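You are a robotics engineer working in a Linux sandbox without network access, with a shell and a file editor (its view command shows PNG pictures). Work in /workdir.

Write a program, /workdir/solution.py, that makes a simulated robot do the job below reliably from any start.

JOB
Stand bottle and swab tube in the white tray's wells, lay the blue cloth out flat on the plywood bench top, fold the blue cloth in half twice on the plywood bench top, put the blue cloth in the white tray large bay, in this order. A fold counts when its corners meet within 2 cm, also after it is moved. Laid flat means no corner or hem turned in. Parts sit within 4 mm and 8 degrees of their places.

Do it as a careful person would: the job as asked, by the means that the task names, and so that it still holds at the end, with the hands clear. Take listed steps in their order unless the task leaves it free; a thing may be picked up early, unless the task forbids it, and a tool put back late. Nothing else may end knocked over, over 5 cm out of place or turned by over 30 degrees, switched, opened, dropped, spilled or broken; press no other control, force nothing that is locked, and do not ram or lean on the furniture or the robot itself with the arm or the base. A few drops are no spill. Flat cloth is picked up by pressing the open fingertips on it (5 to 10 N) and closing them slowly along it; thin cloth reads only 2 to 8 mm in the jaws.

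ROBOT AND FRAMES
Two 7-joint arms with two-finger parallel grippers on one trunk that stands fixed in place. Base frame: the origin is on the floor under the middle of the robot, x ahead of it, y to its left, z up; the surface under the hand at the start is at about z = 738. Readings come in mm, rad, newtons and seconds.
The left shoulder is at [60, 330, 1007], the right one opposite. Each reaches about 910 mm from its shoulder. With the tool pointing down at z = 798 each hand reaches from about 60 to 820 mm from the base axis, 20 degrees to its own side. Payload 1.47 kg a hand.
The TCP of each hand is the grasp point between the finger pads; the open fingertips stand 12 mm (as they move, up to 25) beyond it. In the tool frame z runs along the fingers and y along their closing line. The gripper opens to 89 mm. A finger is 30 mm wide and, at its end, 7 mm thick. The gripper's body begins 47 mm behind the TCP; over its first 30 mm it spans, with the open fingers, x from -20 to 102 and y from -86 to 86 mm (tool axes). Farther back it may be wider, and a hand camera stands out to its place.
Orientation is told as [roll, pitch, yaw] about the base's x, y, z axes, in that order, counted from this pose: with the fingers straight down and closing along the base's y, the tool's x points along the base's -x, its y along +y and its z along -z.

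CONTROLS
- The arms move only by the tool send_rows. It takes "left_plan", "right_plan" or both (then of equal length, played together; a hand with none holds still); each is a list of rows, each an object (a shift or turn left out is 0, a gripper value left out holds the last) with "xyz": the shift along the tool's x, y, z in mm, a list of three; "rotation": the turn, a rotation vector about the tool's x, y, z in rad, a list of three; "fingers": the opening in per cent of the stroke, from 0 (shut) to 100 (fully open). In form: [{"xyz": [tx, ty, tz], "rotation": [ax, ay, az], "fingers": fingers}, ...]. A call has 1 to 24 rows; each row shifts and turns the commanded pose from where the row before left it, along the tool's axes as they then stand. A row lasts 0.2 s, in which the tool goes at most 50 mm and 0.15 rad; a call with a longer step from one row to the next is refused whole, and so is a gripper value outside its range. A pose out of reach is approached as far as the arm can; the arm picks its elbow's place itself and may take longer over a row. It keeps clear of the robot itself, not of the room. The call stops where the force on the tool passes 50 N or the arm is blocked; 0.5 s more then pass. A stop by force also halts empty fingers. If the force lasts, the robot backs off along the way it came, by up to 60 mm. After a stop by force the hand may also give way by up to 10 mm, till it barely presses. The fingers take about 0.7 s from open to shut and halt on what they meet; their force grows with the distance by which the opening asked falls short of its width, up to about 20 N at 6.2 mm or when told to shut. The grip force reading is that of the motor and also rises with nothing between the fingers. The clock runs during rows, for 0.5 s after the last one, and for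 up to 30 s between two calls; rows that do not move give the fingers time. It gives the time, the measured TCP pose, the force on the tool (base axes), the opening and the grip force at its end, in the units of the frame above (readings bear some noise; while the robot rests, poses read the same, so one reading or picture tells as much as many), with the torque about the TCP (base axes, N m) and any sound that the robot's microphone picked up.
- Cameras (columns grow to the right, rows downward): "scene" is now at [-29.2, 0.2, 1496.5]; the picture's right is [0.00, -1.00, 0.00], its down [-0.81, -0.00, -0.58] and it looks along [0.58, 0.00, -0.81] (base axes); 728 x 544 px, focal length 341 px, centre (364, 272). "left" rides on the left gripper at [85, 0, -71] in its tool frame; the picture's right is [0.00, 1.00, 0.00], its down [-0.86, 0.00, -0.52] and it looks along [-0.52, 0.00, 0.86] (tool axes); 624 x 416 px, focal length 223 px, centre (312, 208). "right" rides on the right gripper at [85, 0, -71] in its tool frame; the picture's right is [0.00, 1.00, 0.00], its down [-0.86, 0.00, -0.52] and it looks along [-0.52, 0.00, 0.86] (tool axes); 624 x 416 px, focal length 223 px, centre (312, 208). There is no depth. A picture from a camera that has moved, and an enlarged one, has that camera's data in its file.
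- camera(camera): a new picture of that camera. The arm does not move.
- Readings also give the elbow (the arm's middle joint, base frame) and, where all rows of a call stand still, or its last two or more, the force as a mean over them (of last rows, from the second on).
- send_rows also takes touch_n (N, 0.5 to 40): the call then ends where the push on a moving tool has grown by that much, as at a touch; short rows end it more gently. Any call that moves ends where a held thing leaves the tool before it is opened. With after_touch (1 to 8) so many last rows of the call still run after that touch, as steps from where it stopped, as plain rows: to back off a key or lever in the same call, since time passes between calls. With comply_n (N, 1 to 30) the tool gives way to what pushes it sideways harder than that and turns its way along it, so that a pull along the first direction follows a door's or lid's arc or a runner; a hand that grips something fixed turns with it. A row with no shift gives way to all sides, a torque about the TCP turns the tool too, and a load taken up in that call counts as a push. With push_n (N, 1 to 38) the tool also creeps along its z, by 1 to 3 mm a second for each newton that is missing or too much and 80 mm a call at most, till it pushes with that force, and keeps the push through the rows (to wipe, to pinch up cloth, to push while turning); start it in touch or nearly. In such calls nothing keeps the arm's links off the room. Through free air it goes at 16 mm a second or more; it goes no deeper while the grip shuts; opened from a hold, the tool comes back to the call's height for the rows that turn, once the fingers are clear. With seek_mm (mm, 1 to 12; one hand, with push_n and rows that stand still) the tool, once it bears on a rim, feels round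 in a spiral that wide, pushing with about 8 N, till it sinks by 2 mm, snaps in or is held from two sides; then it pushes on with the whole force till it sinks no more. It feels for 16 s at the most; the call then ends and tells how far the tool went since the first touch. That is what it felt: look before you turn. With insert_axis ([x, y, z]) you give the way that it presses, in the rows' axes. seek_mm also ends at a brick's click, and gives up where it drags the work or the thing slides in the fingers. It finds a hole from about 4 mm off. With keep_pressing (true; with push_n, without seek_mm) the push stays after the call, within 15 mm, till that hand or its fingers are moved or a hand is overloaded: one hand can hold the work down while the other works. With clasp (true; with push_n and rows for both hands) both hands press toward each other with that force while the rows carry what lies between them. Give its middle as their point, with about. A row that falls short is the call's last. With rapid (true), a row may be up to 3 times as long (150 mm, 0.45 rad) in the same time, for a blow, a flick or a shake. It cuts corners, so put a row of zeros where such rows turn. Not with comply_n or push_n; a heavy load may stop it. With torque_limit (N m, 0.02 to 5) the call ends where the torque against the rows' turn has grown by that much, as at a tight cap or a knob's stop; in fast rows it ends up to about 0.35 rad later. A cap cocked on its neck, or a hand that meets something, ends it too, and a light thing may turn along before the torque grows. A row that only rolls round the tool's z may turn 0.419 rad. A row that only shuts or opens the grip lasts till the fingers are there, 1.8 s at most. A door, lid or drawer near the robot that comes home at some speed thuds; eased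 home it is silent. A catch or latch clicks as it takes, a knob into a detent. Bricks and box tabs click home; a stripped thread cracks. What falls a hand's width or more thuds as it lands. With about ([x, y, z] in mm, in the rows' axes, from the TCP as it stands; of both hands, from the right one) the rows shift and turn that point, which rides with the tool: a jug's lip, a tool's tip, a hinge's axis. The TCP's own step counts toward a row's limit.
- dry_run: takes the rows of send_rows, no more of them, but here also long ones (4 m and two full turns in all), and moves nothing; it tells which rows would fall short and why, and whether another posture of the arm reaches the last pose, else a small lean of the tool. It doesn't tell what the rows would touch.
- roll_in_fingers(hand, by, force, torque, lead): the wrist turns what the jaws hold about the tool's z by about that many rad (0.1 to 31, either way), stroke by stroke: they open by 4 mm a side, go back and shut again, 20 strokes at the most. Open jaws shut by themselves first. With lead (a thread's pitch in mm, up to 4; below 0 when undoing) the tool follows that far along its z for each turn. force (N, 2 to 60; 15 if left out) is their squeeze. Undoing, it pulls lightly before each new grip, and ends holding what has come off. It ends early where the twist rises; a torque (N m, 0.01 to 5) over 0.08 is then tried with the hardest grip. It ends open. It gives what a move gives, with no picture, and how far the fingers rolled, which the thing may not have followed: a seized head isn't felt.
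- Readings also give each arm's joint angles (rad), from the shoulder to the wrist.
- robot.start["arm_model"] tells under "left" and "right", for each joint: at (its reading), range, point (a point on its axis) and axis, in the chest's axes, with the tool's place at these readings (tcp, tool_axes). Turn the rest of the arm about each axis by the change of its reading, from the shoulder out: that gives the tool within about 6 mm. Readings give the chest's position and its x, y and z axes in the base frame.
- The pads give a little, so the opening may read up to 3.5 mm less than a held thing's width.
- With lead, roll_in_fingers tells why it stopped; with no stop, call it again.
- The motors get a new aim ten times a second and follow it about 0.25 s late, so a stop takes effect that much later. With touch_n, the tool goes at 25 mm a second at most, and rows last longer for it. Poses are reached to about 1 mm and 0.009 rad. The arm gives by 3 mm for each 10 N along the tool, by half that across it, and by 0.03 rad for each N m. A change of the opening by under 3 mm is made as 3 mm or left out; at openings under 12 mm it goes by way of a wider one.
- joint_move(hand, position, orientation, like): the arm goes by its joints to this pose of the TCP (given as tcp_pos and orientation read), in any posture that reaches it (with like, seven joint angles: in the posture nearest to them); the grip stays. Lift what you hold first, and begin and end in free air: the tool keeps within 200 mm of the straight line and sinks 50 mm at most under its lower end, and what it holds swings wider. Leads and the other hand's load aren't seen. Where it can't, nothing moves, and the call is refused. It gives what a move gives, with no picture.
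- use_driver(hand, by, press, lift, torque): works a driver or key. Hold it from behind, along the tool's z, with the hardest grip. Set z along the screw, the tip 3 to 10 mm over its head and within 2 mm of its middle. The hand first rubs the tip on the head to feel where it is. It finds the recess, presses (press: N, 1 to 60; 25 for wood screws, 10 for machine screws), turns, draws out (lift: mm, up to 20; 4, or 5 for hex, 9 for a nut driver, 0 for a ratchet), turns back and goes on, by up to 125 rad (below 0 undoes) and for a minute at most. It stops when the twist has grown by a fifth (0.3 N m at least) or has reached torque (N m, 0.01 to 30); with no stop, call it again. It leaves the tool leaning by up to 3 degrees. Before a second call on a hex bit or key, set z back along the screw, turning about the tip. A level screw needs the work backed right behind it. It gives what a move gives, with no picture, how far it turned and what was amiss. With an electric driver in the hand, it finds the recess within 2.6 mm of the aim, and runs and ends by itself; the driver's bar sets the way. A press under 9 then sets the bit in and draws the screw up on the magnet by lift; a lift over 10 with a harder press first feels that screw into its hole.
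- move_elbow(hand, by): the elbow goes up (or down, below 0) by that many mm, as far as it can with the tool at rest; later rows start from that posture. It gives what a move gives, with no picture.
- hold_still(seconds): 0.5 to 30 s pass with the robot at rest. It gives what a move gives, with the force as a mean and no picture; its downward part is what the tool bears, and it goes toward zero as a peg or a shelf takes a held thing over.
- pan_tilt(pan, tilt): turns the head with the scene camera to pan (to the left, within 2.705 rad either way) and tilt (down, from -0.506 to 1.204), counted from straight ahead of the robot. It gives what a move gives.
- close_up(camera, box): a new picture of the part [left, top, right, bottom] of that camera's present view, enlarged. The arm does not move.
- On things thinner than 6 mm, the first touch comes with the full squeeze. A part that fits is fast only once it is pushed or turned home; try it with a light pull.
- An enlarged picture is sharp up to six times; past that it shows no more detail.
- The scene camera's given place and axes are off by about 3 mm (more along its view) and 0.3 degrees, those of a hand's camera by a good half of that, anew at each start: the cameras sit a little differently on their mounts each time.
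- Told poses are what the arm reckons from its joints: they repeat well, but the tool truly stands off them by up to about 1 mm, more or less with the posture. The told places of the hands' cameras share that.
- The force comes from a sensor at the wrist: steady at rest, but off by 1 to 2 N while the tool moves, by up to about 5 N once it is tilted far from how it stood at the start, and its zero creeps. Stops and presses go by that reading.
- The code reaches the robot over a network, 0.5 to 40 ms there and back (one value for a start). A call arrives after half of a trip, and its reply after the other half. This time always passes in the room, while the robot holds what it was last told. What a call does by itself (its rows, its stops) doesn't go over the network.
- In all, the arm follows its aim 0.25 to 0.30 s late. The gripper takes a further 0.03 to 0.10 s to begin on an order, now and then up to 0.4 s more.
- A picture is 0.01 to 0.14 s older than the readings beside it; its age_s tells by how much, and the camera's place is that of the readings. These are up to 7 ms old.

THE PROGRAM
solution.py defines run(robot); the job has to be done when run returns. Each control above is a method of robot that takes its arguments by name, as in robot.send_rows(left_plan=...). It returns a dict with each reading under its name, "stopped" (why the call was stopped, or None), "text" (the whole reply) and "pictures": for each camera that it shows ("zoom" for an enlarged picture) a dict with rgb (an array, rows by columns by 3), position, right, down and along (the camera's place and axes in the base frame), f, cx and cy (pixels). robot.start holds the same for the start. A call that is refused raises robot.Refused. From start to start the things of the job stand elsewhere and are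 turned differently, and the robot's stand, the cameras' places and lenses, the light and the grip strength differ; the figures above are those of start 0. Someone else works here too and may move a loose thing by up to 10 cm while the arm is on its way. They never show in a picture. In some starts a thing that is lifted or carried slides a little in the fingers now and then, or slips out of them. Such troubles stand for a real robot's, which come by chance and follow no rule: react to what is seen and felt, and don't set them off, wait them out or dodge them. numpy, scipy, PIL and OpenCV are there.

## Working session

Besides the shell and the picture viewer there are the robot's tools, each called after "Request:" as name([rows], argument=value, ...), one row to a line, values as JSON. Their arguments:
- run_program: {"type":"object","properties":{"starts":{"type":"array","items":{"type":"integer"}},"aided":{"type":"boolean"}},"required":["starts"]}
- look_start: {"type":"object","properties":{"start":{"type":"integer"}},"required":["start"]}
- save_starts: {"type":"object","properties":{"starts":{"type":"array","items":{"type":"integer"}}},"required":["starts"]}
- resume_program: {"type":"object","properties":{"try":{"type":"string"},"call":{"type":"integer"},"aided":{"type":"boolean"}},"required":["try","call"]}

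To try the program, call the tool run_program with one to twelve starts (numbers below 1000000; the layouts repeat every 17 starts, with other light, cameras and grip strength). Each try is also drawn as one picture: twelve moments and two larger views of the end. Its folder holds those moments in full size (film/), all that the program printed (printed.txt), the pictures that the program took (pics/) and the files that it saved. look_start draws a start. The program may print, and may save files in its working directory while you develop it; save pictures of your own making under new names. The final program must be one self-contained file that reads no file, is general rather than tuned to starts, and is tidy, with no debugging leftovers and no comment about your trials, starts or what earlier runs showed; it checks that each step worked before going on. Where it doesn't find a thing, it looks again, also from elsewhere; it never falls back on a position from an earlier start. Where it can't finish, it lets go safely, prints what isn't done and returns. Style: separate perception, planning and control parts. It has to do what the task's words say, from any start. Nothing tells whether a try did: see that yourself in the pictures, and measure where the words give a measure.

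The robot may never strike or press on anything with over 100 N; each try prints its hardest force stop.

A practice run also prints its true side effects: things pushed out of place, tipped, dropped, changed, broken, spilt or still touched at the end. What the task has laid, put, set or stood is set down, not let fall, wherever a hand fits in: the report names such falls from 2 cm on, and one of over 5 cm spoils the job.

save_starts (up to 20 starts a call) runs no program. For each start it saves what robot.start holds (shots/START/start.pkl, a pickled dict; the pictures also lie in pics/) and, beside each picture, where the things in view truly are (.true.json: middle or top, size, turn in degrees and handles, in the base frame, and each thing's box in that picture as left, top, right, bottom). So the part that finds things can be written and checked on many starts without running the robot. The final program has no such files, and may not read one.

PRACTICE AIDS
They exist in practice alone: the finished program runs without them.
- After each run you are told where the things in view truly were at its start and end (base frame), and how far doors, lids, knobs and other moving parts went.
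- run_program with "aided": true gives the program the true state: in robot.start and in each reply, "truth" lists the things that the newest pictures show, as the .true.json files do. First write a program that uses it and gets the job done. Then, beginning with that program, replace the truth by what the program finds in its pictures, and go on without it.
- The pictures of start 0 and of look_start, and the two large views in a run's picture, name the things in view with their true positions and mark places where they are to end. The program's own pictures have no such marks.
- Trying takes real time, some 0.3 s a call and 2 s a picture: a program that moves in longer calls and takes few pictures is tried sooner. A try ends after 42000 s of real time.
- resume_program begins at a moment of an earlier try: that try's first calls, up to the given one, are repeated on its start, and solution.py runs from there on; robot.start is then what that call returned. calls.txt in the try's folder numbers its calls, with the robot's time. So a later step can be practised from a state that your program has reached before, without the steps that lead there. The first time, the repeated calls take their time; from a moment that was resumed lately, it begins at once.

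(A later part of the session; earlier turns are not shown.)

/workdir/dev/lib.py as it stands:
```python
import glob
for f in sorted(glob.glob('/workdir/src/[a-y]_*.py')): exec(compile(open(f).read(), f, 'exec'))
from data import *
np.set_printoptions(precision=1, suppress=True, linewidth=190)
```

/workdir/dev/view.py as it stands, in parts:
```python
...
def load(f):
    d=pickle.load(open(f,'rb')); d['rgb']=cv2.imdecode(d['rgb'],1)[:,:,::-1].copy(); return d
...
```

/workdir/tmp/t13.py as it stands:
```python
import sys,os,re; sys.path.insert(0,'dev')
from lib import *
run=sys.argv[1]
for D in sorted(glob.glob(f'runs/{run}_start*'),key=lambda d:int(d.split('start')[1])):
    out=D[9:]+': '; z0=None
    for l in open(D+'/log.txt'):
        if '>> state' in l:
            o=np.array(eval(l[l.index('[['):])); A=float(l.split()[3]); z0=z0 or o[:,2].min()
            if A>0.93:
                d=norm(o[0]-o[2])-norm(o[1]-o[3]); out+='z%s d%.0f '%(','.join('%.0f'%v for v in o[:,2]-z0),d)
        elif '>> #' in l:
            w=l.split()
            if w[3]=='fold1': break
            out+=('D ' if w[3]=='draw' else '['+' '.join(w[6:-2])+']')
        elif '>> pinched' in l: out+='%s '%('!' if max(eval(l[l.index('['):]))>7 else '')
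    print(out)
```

View /workdir/tmp/a.png

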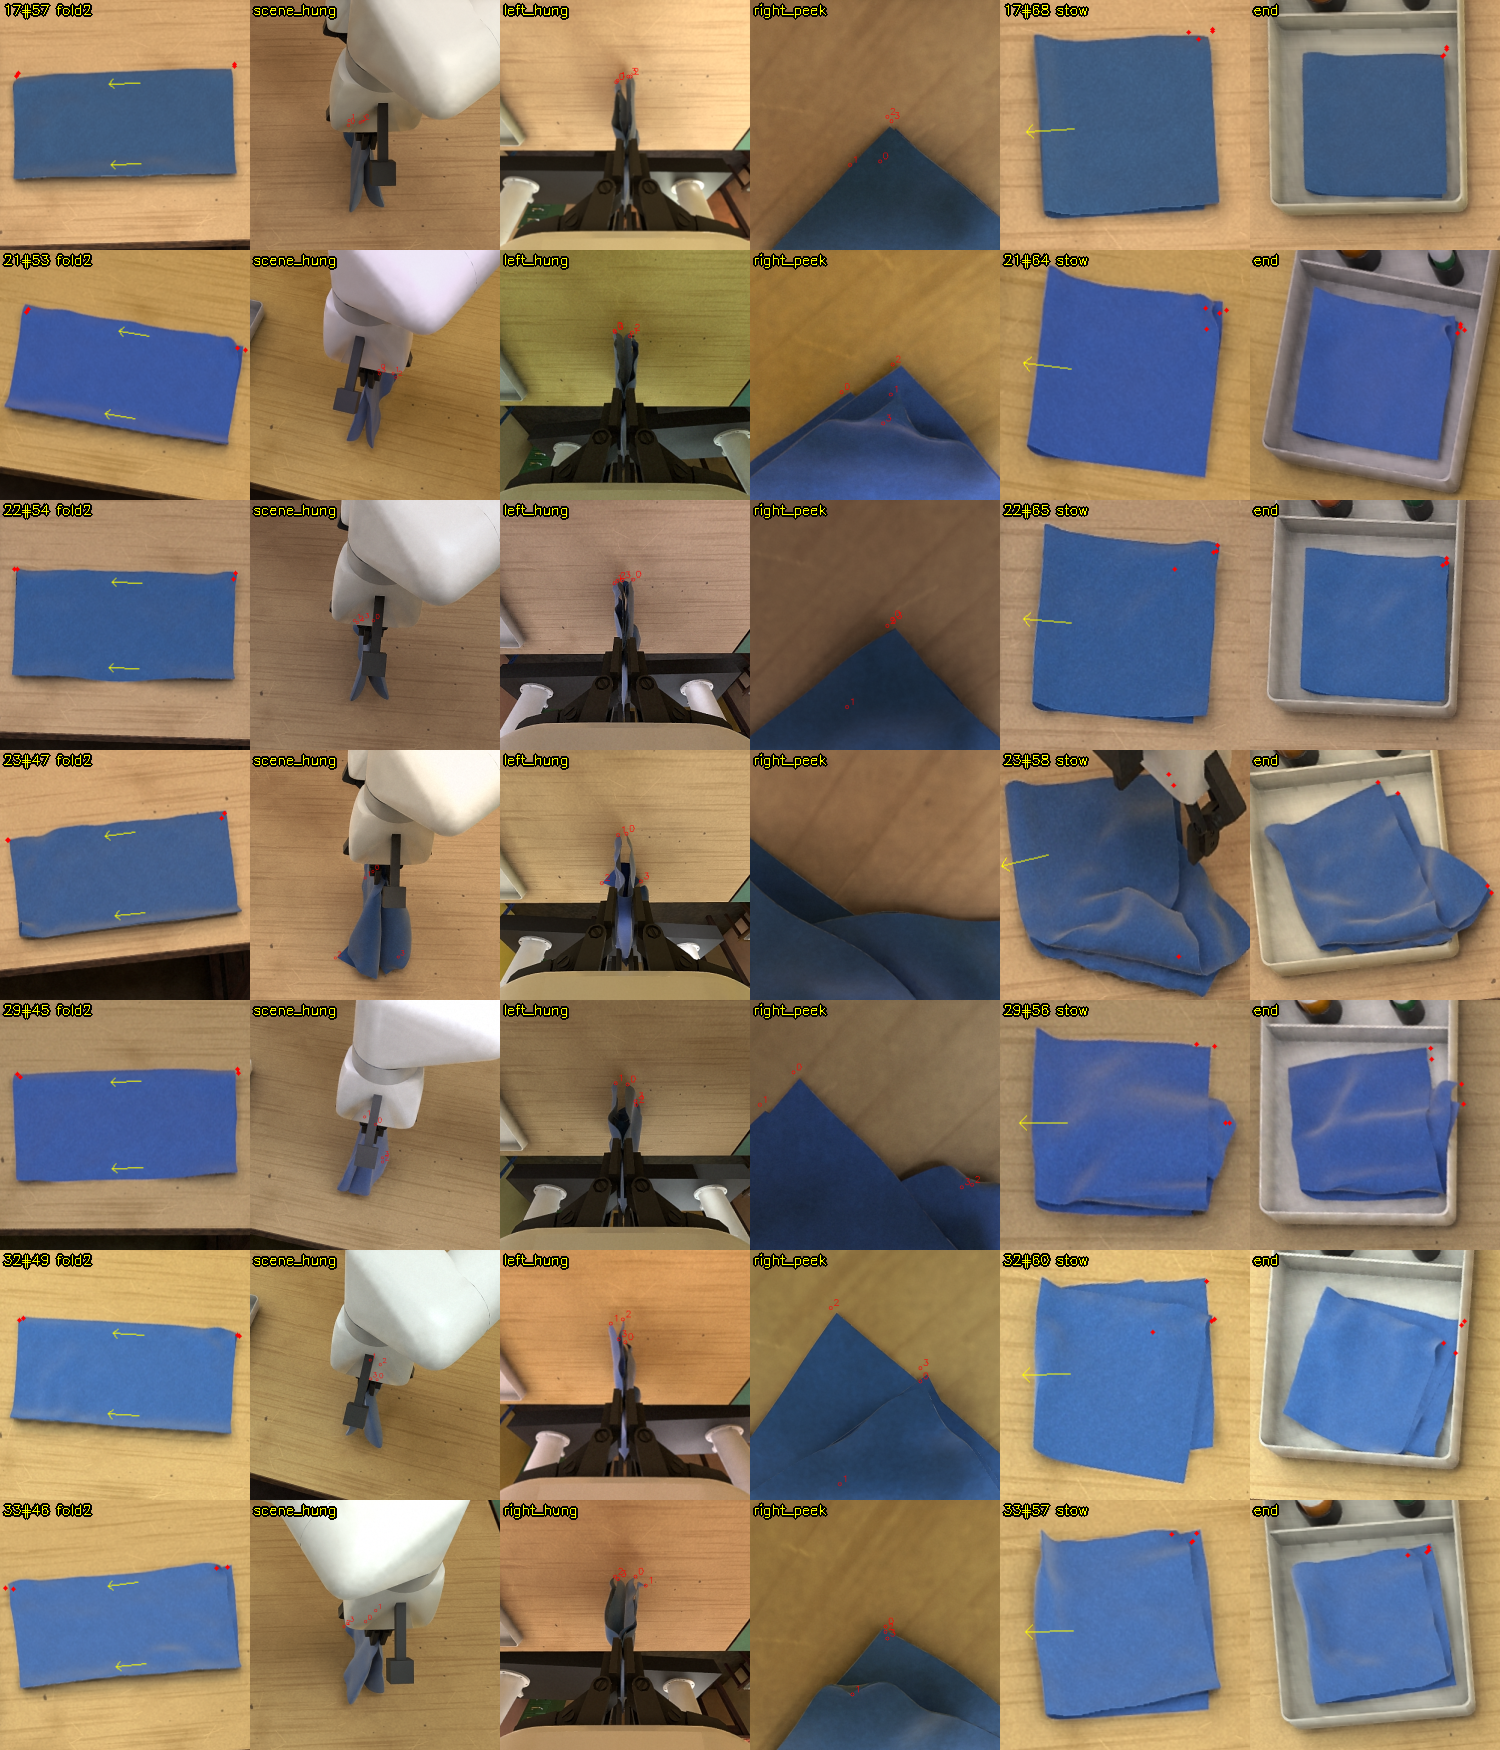

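```bash
cd /workdir; for s in 18 30; do echo == $s; tac runs/030_start$s/log.txt | sed '/>> #/q' | tac | sed 's/ q \[.*//; s/wall [0-9.]* //' | cut -c1-190 | head -48 | tail -34; done; python dev/seq.py 030 230 18 30
```

```text
== 18
       right [524.5, -235.3, 776.5] F [-0.1, 0.2, 0.0] o 46.1 0.0
189 send_rows t=351.8 {'left_plan': 3, 'right_plan': 3, 'push_n': 7} 
       left [399.4, -93.5, 770.1] F [-0.6, 1.3, 6.8] o 11.9 0.2
       right [525.7, -234.9, 769.6] F [-1.6, -0.7, 7.6] o 11.9 0.4
190 send_rows t=357.8 {'left_plan': 3, 'right_plan': 3} 
       left [399.7, -93.0, 769.7] F [-0.3, 0.4, 4.4] o 2.0 3.4
       right [525.2, -234.6, 769.3] F [0.2, -0.1, 3.3] o 1.2 1.1
   >> pinched [2.0, 1.2]
191 send_rows t=363.5 {'left_plan': 21, 'right_plan': 21} 
       left [430.2, -147.5, 1090.6] F [0.0, -0.1, -0.5] o 2.0 2.9
       right [618.2, -171.8, 1090.7] F [0.0, -0.2, 0.1] o 0.9 0.0
192 send_rows t=368.7 {'left_plan': 23, 'right_plan': 23, 'touch_n': 2.2} 
       left [338.0, -143.0, 1092.4] F [0.2, -0.6, -0.8] o 2.0 3.4
       right [700.5, -181.8, 1091.7] F [0.2, -0.2, -0.7] o 0.9 0.1
   >> span 367.2340088866048
193 send_rows t=371.4 {'left_plan': 7, 'right_plan': 7} 
       left [359.4, 45.3, 1079.7] F [-0.2, -0.2, -0.3] o 2.0 3.6
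       right [713.2, 0.8, 1076.0] F [0.4, -0.4, -0.9] o 0.9 0.1
194 send_rows t=374.7 {'left_plan': 20, 'right_plan': 20} 
       left [341.4, -138.0, 970.3] F [0.0, -0.3, -0.3] o 2.0 3.0
       right [703.7, -185.2, 959.6] F [0.2, -0.3, 0.1] o 0.9 0.2
       ! left hand out of reach, approached as far as the arm can: row 10 (row 10: the arm would meet the other arm; short by 15.0 mm and 0.0 rad)
195 send_rows t=375.4 {'left_plan': 11, 'right_plan': 11} 
       left [341.6, -140.9, 967.3] F [-0.3, -0.4, -0.3] o 2.0 3.7
       right [701.7, -200.5, 944.9] F [-0.3, 0.1, 0.1] o 0.9 0.0
       ! left hand out of reach, approached as far as the arm can: row 1 (row 1: the arm would meet the other arm; short by 19.0 mm and 0.0 rad)
196 send_rows t=379.4 {'left_plan': 11, 'right_plan': 11} 
       left [324.0, -310.6, 783.1] F [-0.2, -0.2, -0.3] o 2.0 3.2
       right [688.9, -348.7, 781.5] F [0.1, 0.0, -0.1] o 0.9 0.0
197 send_rows t=382.1 {'left_plan': 7, 'right_plan': 7} 
       left [318.1, -336.8, 871.6] F [0.0, -0.2, -0.3] o 60.0 0.1
       right [686.0, -378.0, 872.6] F [0.0, -0.2, -0.3] o 59.7 0.0
198 send_rows t=383.7 {'left_plan': 4, 'right_plan': 4} 
       left [311.4, -318.3, 890.4] F [-0.1, -0.3, -0.4] o 60.0 0.0
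== 30
136 send_rows t=248.1 {'left_plan': 7, 'right_plan': 7, 'touch_n': 7} 
       left [381.1, 108.7, 762.9] F [0.5, -0.2, -0.6] o 44.5 0.1
       right [453.8, -169.4, 762.0] F [-0.1, 0.1, -0.1] o 46.0 0.1
137 send_rows t=250.8 {'left_plan': 3, 'right_plan': 3, 'push_n': 7} 
       left [383.8, 107.8, 763.5] F [2.1, 0.6, 6.7] o 9.6 2.3
       right [456.6, -168.9, 763.6] F [0.8, 0.4, 6.9] o 12.0 0.3
138 send_rows t=257.0 {'left_plan': 3, 'right_plan': 3} 
       left [381.2, 108.4, 763.3] F [1.1, -0.7, 2.0] o 2.3 10.1
       right [454.9, -168.7, 763.4] F [0.3, 0.5, 3.5] o 2.3 4.2
   >> pinched [2.3, 2.3]
139 send_rows t=260.5 {'left_plan': 15, 'right_plan': 15} 
       left [507.2, 156.0, 1085.8] F [0.7, -0.3, -0.6] o 2.3 10.5
       right [565.1, -124.8, 1084.0] F [0.1, 0.5, -0.4] o 2.3 3.8
140 send_rows t=262.5 {'left_plan': 11, 'right_plan': 11, 'touch_n': 2.2} stopped in row 7 (right hand): the force on the tool changed by as much as was asked; the commanded pose now lies on
       left [502.4, 175.8, 1086.7] F [0.9, -1.9, -0.8] o 2.3 9.4
       right [568.3, -144.7, 1085.9] F [-0.6, 2.0, -0.1] o 2.3 3.8
   >> span 322.3061309586437
141 send_rows t=264.8 {'left_plan': 7, 'right_plan': 7} 
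       left [684.4, 213.4, 1072.8] F [0.7, -1.7, -0.7] o 2.3 9.8
       right [742.3, -107.2, 1072.3] F [0.7, 1.7, -0.7] o 2.3 4.1
142 send_rows t=269.4 {'left_plan': 20, 'right_plan': 20} 
       left [336.2, 137.1, 777.1] F [0.7, -1.3, 0.3] o 2.3 9.7
       right [401.6, -175.7, 776.3] F [-0.5, 1.6, 0.4] o 2.3 3.4
143 send_rows t=272.1 {'left_plan': 7, 'right_plan': 7} 
       left [308.2, 133.7, 866.4] F [0.4, 0.1, -0.5] o 60.3 0.2
       right [372.6, -181.9, 866.8] F [0.1, 0.2, -0.1] o 60.1 0.0
144 send_rows t=273.6 {'left_plan': 4, 'right_plan': 4} 
       left [308.1, 134.5, 1006.6] F [0.3, -0.1, -0.6] o 60.3 0.1
       right [371.3, -182.5, 1007.4] F [0.0, 0.1, 0.0] o 60.1 0.1
145 send_rows t=278.7 {'left_plan': 19, 'right_plan': 19} 
       left [330.7, 479.4, 1005.9] F [0.1, -0.1, -0.6] o 60.3 0.1
       right [330.8, -479.7, 1004.7] F [-0.1, 0.3, -0.4] o 60.1 0.0
146 close_up scene snap 37 wall 0.7
147 close_up scene snap 38 wall 0.5
```

View /workdir/tmp/a.png

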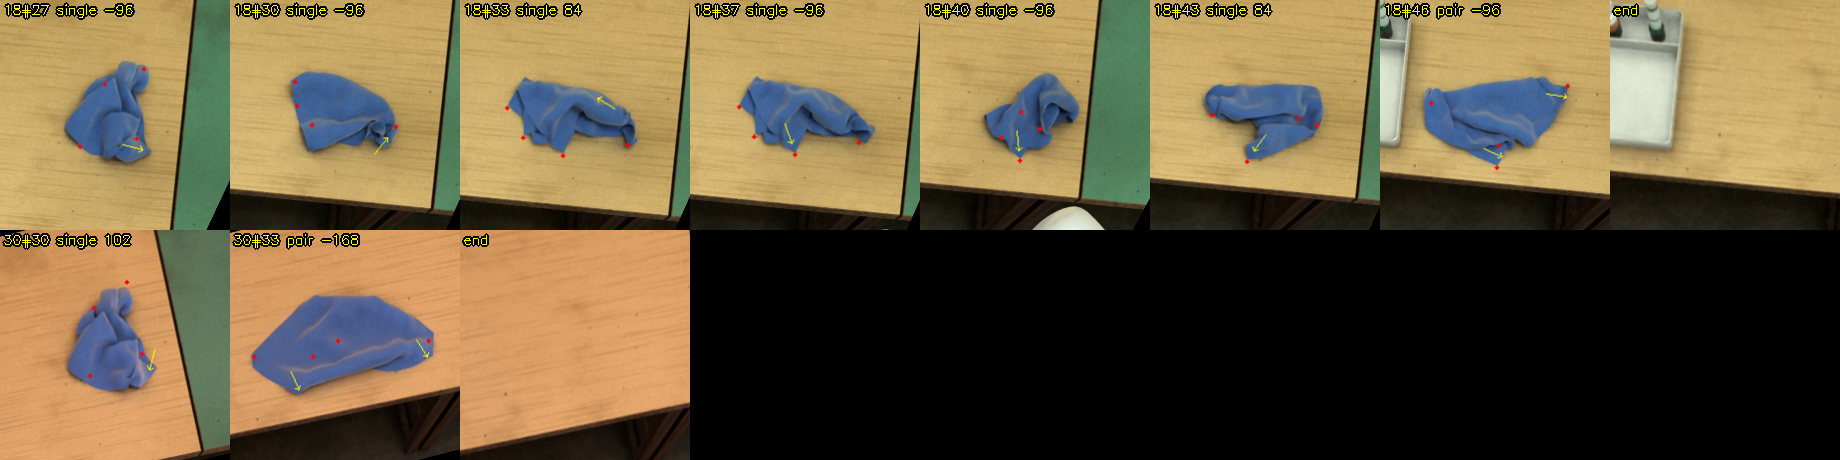

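```bash
cd /workdir; ls runs/030_start30/film runs/030_start30/pics | head -40 | tr '\n' ' '; sed 's/ q \[.*//; s/wall [0-9.]* //' runs/030_start30/log.txt | cut -c1-170 | sed -n '/^2[6-9] /,/^48 /p' | grep -v '^[0-9]* close_up' | head -60; python - <<'EOF'
import pickle,glob
for f in sorted(glob.glob('/workdir/runs/030_start30/snap*.pkl')):
    d=pickle.load(open(f,'rb'))
    print(f[-13:-4],round(d['state']['time']),[t['centre'][:2] for t in d['truth'] if 'cleaning tray' in t['name']],end='; ')
EOF
```

```text
runs/030_start30/film: 00_0s.png 01_20s.png 02_35s.png 03_51s.png 04_72s.png 05_92s.png 06_118s.png 07_143s.png 08_170s.png 09_212s.png 10_245s.png 11_279s.png  runs/030_start30/pics: 000_left.json 000_left.png 000_right.json 000_right.png 000_scene.json 000_scene.png 002_zoom.json 002_zoom.png 003_scene.json 003_scene.png 005_zoom.json 005_zoom.png 013_zoom.json 013_zoom.png 019_zoom.json 019_zoom.png 020_scene.json 020_scene.png 021_zoom.json 021_zoom.png 025_zoom.json 025_zoom.png 032_zoom.json 032_zoom.png 042_zoom.json 26 send_rows t=45.0 {'right_plan': 13} 
       right [504.7, 166.0, 832.5] F [1.0, 0.0, -1.7] o 35.9 26.8
   >> held [ 1.2 -0.   0.5] 1.585427433622996 0.6009746182913213
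28 send_rows t=45.9 {'right_plan': 1, 'touch_n': 5} 
       right [507.3, 165.4, 832.4] F [1.4, 0.2, -2.0] o 35.9 27.1
29 send_rows t=48.3 {'right_plan': 17, 'touch_n': 3.0} stopped in row 10 (right hand): the force on the tool changed by as much as was asked; the commanded pose now lies 
       right [507.8, 165.0, 811.2] F [1.5, 0.3, -0.4] o 35.9 26.9
30 send_rows t=49.9 {'right_plan': 2} 
       right [507.9, 164.9, 811.2] F [1.5, 0.1, -0.5] o 59.3 0.0
31 send_rows t=51.2 {'right_plan': 4} 
       right [450.0, 144.6, 855.6] F [1.2, 0.1, -0.5] o 59.3 0.0
32 send_rows t=52.7 {'right_plan': 4} 
       right [450.5, 144.8, 1007.3] F [1.1, 0.1, -0.5] o 59.3 0.1
33 send_rows t=58.0 {'right_plan': 20} 
       right [328.3, -478.5, 1005.8] F [-0.1, 0.0, -0.1] o 59.3 0.0
35 send_rows t=61.2 {'left_plan': 11} 
       left [513.4, 171.0, 916.5] F [-0.1, 0.1, -0.2] o 71.2 0.0
37 send_rows t=62.2 {'left_plan': 2} 
       left [517.3, 168.1, 891.1] F [0.2, -0.2, 0.1] o 71.2 0.0
38 send_rows t=65.6 {'left_plan': 14, 'touch_n': 6} 
       left [516.8, 167.8, 822.0] F [-0.1, -0.1, -0.1] o 71.2 0.0
39 send_rows t=67.2 {'left_plan': 1} 
       left [516.8, 167.4, 822.3] F [0.0, 0.0, 0.1] o 36.4 27.1
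40 send_rows t=68.8 {'left_plan': 4} 
       left [516.4, 167.5, 870.5] F [0.1, 0.0, -1.4] o 36.4 27.3
41 send_rows t=70.1 {'left_plan': 12} stopped in row 5 (left hand): the held thing left the tool; the commanded pose is now the measured one
       left [501.2, 279.9, 870.6] F [-0.1, 0.1, 0.0] o 0.0 22.5
       ! stopped in row 5 (left hand): the held thing left the tool; the commanded pose is now the measured one
   >> The bottle slipped.
42 send_rows t=71.6 {'left_plan': 2} 
       left [501.2, 280.2, 870.4] F [0.0, -0.1, -0.2] o 59.5 0.0
43 send_rows t=73.0 {'left_plan': 4} 
       left [501.3, 279.6, 1006.5] F [0.0, -0.2, -0.4] o 59.5 0.2
44 send_rows t=75.5 {'left_plan': 6} 
       left [331.1, 479.6, 1006.5] F [0.0, 0.0, -0.1] o 59.5 0.2
46 send_rows t=79.3 {'left_plan': 11} 
       left [517.8, 208.2, 915.4] F [0.0, 0.1, -0.2] o 71.5 0.1
48 send_rows t=80.4 {'left_plan': 2} 
001_scene 4 [[447.0, 383.0]]; 002_scene 4 [[447.0, 383.0]]; p003_left 8 [[447.0, 383.0]]; 004_right 20 [[447.0, 383.0]]; 005_scene 30 [[447.0, 383.0]]; 006_scene 30 [[447.0, 383.0]]; 007_scene 30 [[447.0, 383.0]]; 008_right 35 [[447.0, 383.0]]; 009_right 45 [[447.0, 383.0]]; 010_scene 58 [[447.0, 383.0]]; p011_left 61 [[447.0, 383.0]]; 012_scene 76 [[447.0, 383.0]]; p013_left 79 [[447.0, 383.0]]; p014_left 90 [[447.0, 383.0]]; p015_left 90 [[447.0, 383.0]]; 016_scene 101 [[447.0, 383.0]]; 017_scene 101 [[447.0, 383.0]]; 018_right 107 [[447.0, 383.0]]; 019_right 117 [[447.0, 383.0]]; 020_scene 130 [[447.0, 383.0]]; p021_left 134 [[447.0, 383.0]]; p022_left 143 [[436.0, 454.0]]; p023_left 143 [[436.0, 454.0]]; 024_scene 155 [[436.0, 454.0]]; p025_left 158 [[436.0, 454.0]]; p026_left 168 [[436.0, 454.0]]; p027_left 168 [[436.0, 454.0]]; 028_scene 197 [[435.0, 455.0]]; 029_scene 197 [[435.0, 455.0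]]; 030_scene 197 [[435.0, 455.0]]; 031_right 201 [[435.0, 455.0]]; 032_scene 238 [[435.0, 455.0]]; 033_scene 238 [[435.0, 455.0]]; p034_left 245 [[435.0, 455.0]]; 035_right 245 [[435.0, 455.0]]; 036_scene 245 [[435.0, 455.0]]; 037_scene 279 [[435.0, 455.0]]; 038_scene 279 [[435.0, 455.0]]; 039_scene 279 [[435.0, 455.0]]; 
```

View /workdir/runs/030_start30/film.png

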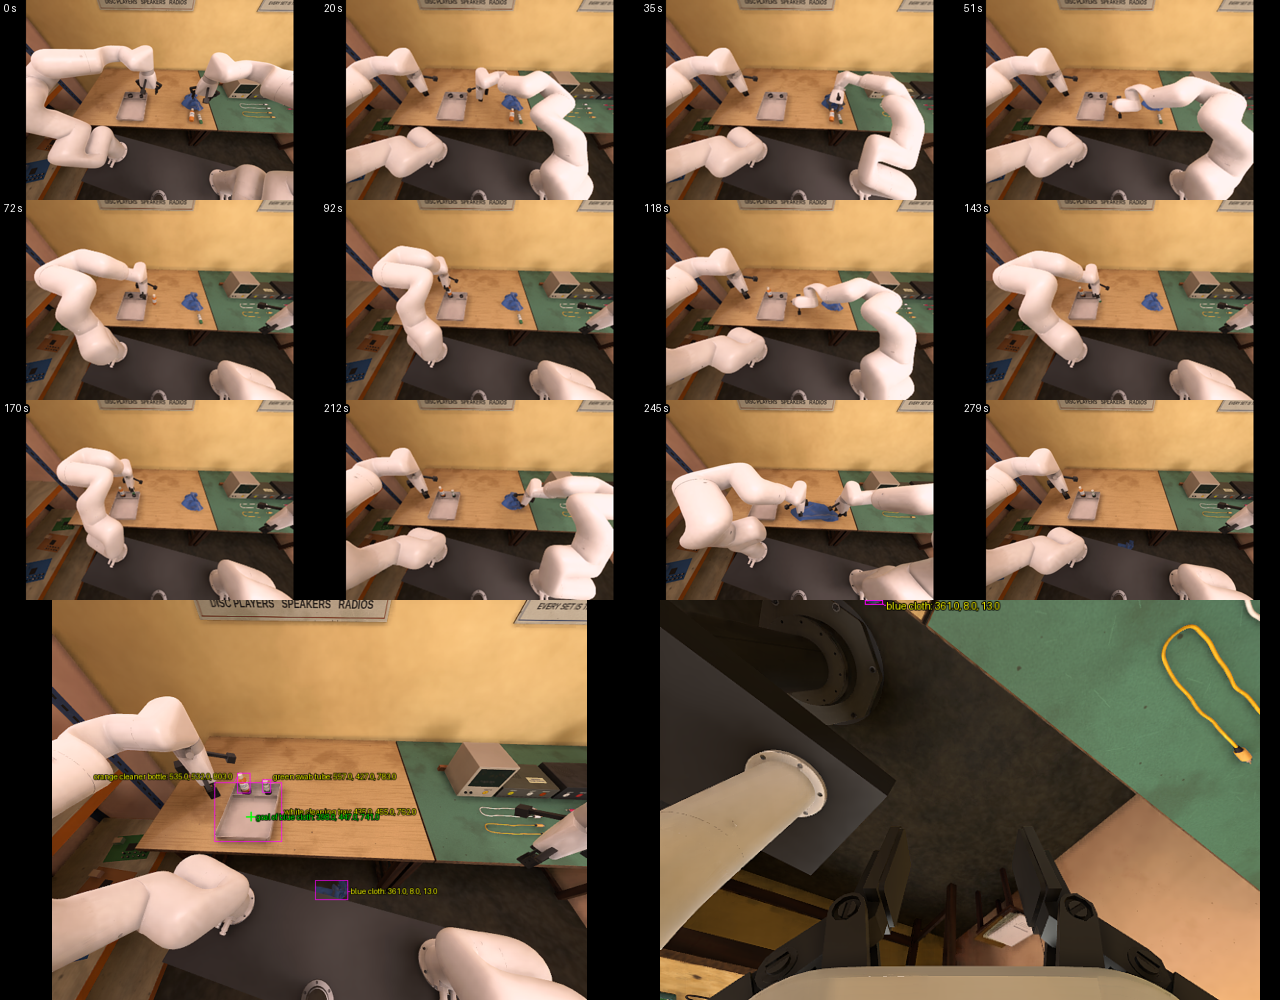

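```bash
cd /workdir; grep -l "left the tool" runs/0[12]*/log.txt runs/030*/log.txt | while read f; do grep "^[0-9].*left the tool" $f | cut -c1-90 | sed "s|^|${f:5:11} |"; done | awk '{print $1,$4,$7,$8,$9,$10}' | tr '\n' ';'; echo; for s in 19 20 31; do grep "state A 0.9\|state A 1" runs/030_start$s/log.txt | sed 's/\[\[.*//; s/   >> state//' | tr '\n' ';'; echo; done; python tmp/t13.py 030 | cut -c1-330; python dev/seq.py 030 210 19:4-13 20:4-13 31:5-14
```

```text
014_start0/ t=14.3 {'right_plan': 15} stopped in;014_start4/ t=16.4 {'right_plan': 16} stopped in;014_start4/ t=92.3 {'left_plan': 8} stopped in;017_start3/ t=66.9 {'left_plan': 4} stopped in;017_start3/ t=89.4 {'left_plan': 12} stopped in;017_start6/ t=45.4 {'right_plan': 13} stopped in;017_start7/ t=65.8 {'left_plan': 4} stopped in;018_start11 t=97.2 {'right_plan': 17} stopped in;018_start4/ t=125.0 {'left_plan': 8} stopped in;018_start6/ t=149.3 {'left_plan': 8} stopped in;018_start7/ t=291.4 {'left_plan': 3, 'right_plan': 3,;019_start0/ t=102.2 {'right_plan': 17} stopped in;019_start15 t=466.2 {'left_plan': 14, 'right_plan': 14};020_start1/ t=45.3 {'right_plan': 17} stopped in;020_start2/ t=243.6 {'right_plan': 3, 'left_plan': 3,;020_start4/ t=384.3 {'left_plan': 24} stopped in;020_start7/ t=66.3 {'left_plan': 4} stopped in;020_start7/ t=186.4 {'left_plan': 19} stopped in;021_start7/ t=42.5 {'right_plan': 13} stopped in;030_start30 t=70.1 {'left_plan': 12} stopped in;
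 A 0.93 [315.5 331.5 315.4 317.9] [19.3 27.4] ; A 0.98 [324.7 321.6 333.7 337.1] [20.8 28. ] ; A 0.99 [324.5 328.  333.1 337.2] [19.6 23.5] ; A 0.97 [321.6 336.7 336.9 314.2] [22.8 28.6] ; A 0.99 [329.4 337.  329.7 328.3] [ 9.2 13.3] ; A 0.90 [329.6 301.2 328.4 302.1] [17.8 16. ] ; A 0.98 [324.3 324.4 330.2 339.3] [18.9 25.5] ; A 0.97 [322.2 336.5 336.  315. ] [23.1 23.4] ; A 0.99 [329.2 338.4 328.3 328. ] [ 9.3 12.7] ;
 A 0.94 [332.  322.1 317.1 321.7] [16.1 23.2] ; A 0.96 [326.5 329.6 322.5 323.1] [13.4 18.2] ; A 0.97 [330.2 326.6 327.5 323.9] [12.8 18. ] ; A 0.95 [324.6 325.2 318.9 329.5] [13.5 19.1] ; A 0.96 [329.6 324.5 324.6 326.8] [12.2 17. ] ; A 0.92 [327.2 311.  323.7 313. ] [13.3 18.3] ; A 0.97 [331.2 328.1 320.6 330.1] [ 9.9 13.9] ; A 0.90 [334.2 331.6 271.6 330.3] [13.8  9.3] ; A 0.97 [334.3 328.5 322.  328.6] [ 8.4 12.2] ;
 A 0.95 [326.9 320.9 321.1 323.7] [18.8 25.9] ; A 0.97 [327.8 326.5 326.8 327.3] [16.2 23. ] ; A 0.98 [331.6 319.3 330.1 334.1] [15.1 21.7] ; A 0.98 [327.7 326.5 328.7 333.2] [14.6 21. ] ; A 0.96 [332.9 341.5 331.5 300.2] [15.7 22.9] ; A 0.99 [331.8 333.2 328.9 332. ] [15.7 22.7] ; A 0.98 [332.6 322.1 328.5 333.5] [17.1 24.3] ; A 0.99 [332.2 326.3 327.9 335.2] [16.6 23.7] ; A 0.97 [332.6 324.  329.1 327.6] [17.1 24. ] ;
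start17: [3:23]! [2:21 1:25] [2:17 1:31]! [0:19 3:37] D [2:31 1:18] z6,2,2,0 d0 D z6,0,0,0 d2 
start18: [3:12] [3:29] [3:105] [2:50]! [1:40] [1:51] [2:23 3:19] 
start19: [3:13] [3:26 1:18]! [2:26 3:19] D [0:21 1:23] z0,0,0,32 d45 D z0,0,0,32 d41 [1:12 2:29] z0,2,0,25 d65 D z0,0,0,24 d36 [2:38 3:15]! D z0,0,4,30 d47 [1:19 2:39] z0,0,0,26 d70 D z0,0,0,27 d46 [3:13 0:34]! 
start20: [2:39] [2:42 0:25]! [0:38 1:31] D z1,21,0,1 d27 [3:23 0:40] z0,17,3,3 d36 D z0,17,3,2 d38 [3:35 0:47]! z6,17,2,0 d28 D z6,17,1,0 d31 [2:27 3:28] D z6,15,0,16 d41 [1:33 2:38] D z3,15,3,12 d27 [2:24 3:17] 
start21: [3:9] [0:50 1:17] [1:9 0:33] z0,0,0,0 d62 D z0,0,0,0 d42 [3:32 2:31] z0,3,0,0 d-3 D z0,5,0,0 d9 
start22: [3:15] [3:9 1:33] [2:34 3:21] D [0:32 1:33]! z0,5,0,16 d11 D z7,7,0,16 d9 
start23: [3:16] [3:14 1:26]! [0:10 3:23] D z0,0,0,0 d8 
start29: [3:18] [0:96 3:25] [0:32 1:20] z0,4,7,18 d-3 D z0,4,6,17 d-0 
start30: [3:26] [0:67 1:23] 
start31: [3:24] [1:7 2:32] [3:28 1:94]! [3:18 2:31] z0,2,0,3 d56 D z0,1,0,2 d47 [0:22 3:27] z0,0,0,0 d59 D z0,0,0,0 d53 [3:24 2:34] z0,1,0,0 d55 D z0,1,0,0 d43 [0:35 3:28]! z0,0,0,0 d41 D z0,0,0,0 d40 [0:37 3:39] z0,0,0,0 d57 D 
start32: [3:12]! [3:34 0:30] D [0:27 1:30] z4,0,0,9 d-4 D z0,1,0,9 d-3 
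start33: [0:43] [1:4 2:32] [3:30 0:22] z0,10,0,0 d26 D z0,10,0,0 d29 
```

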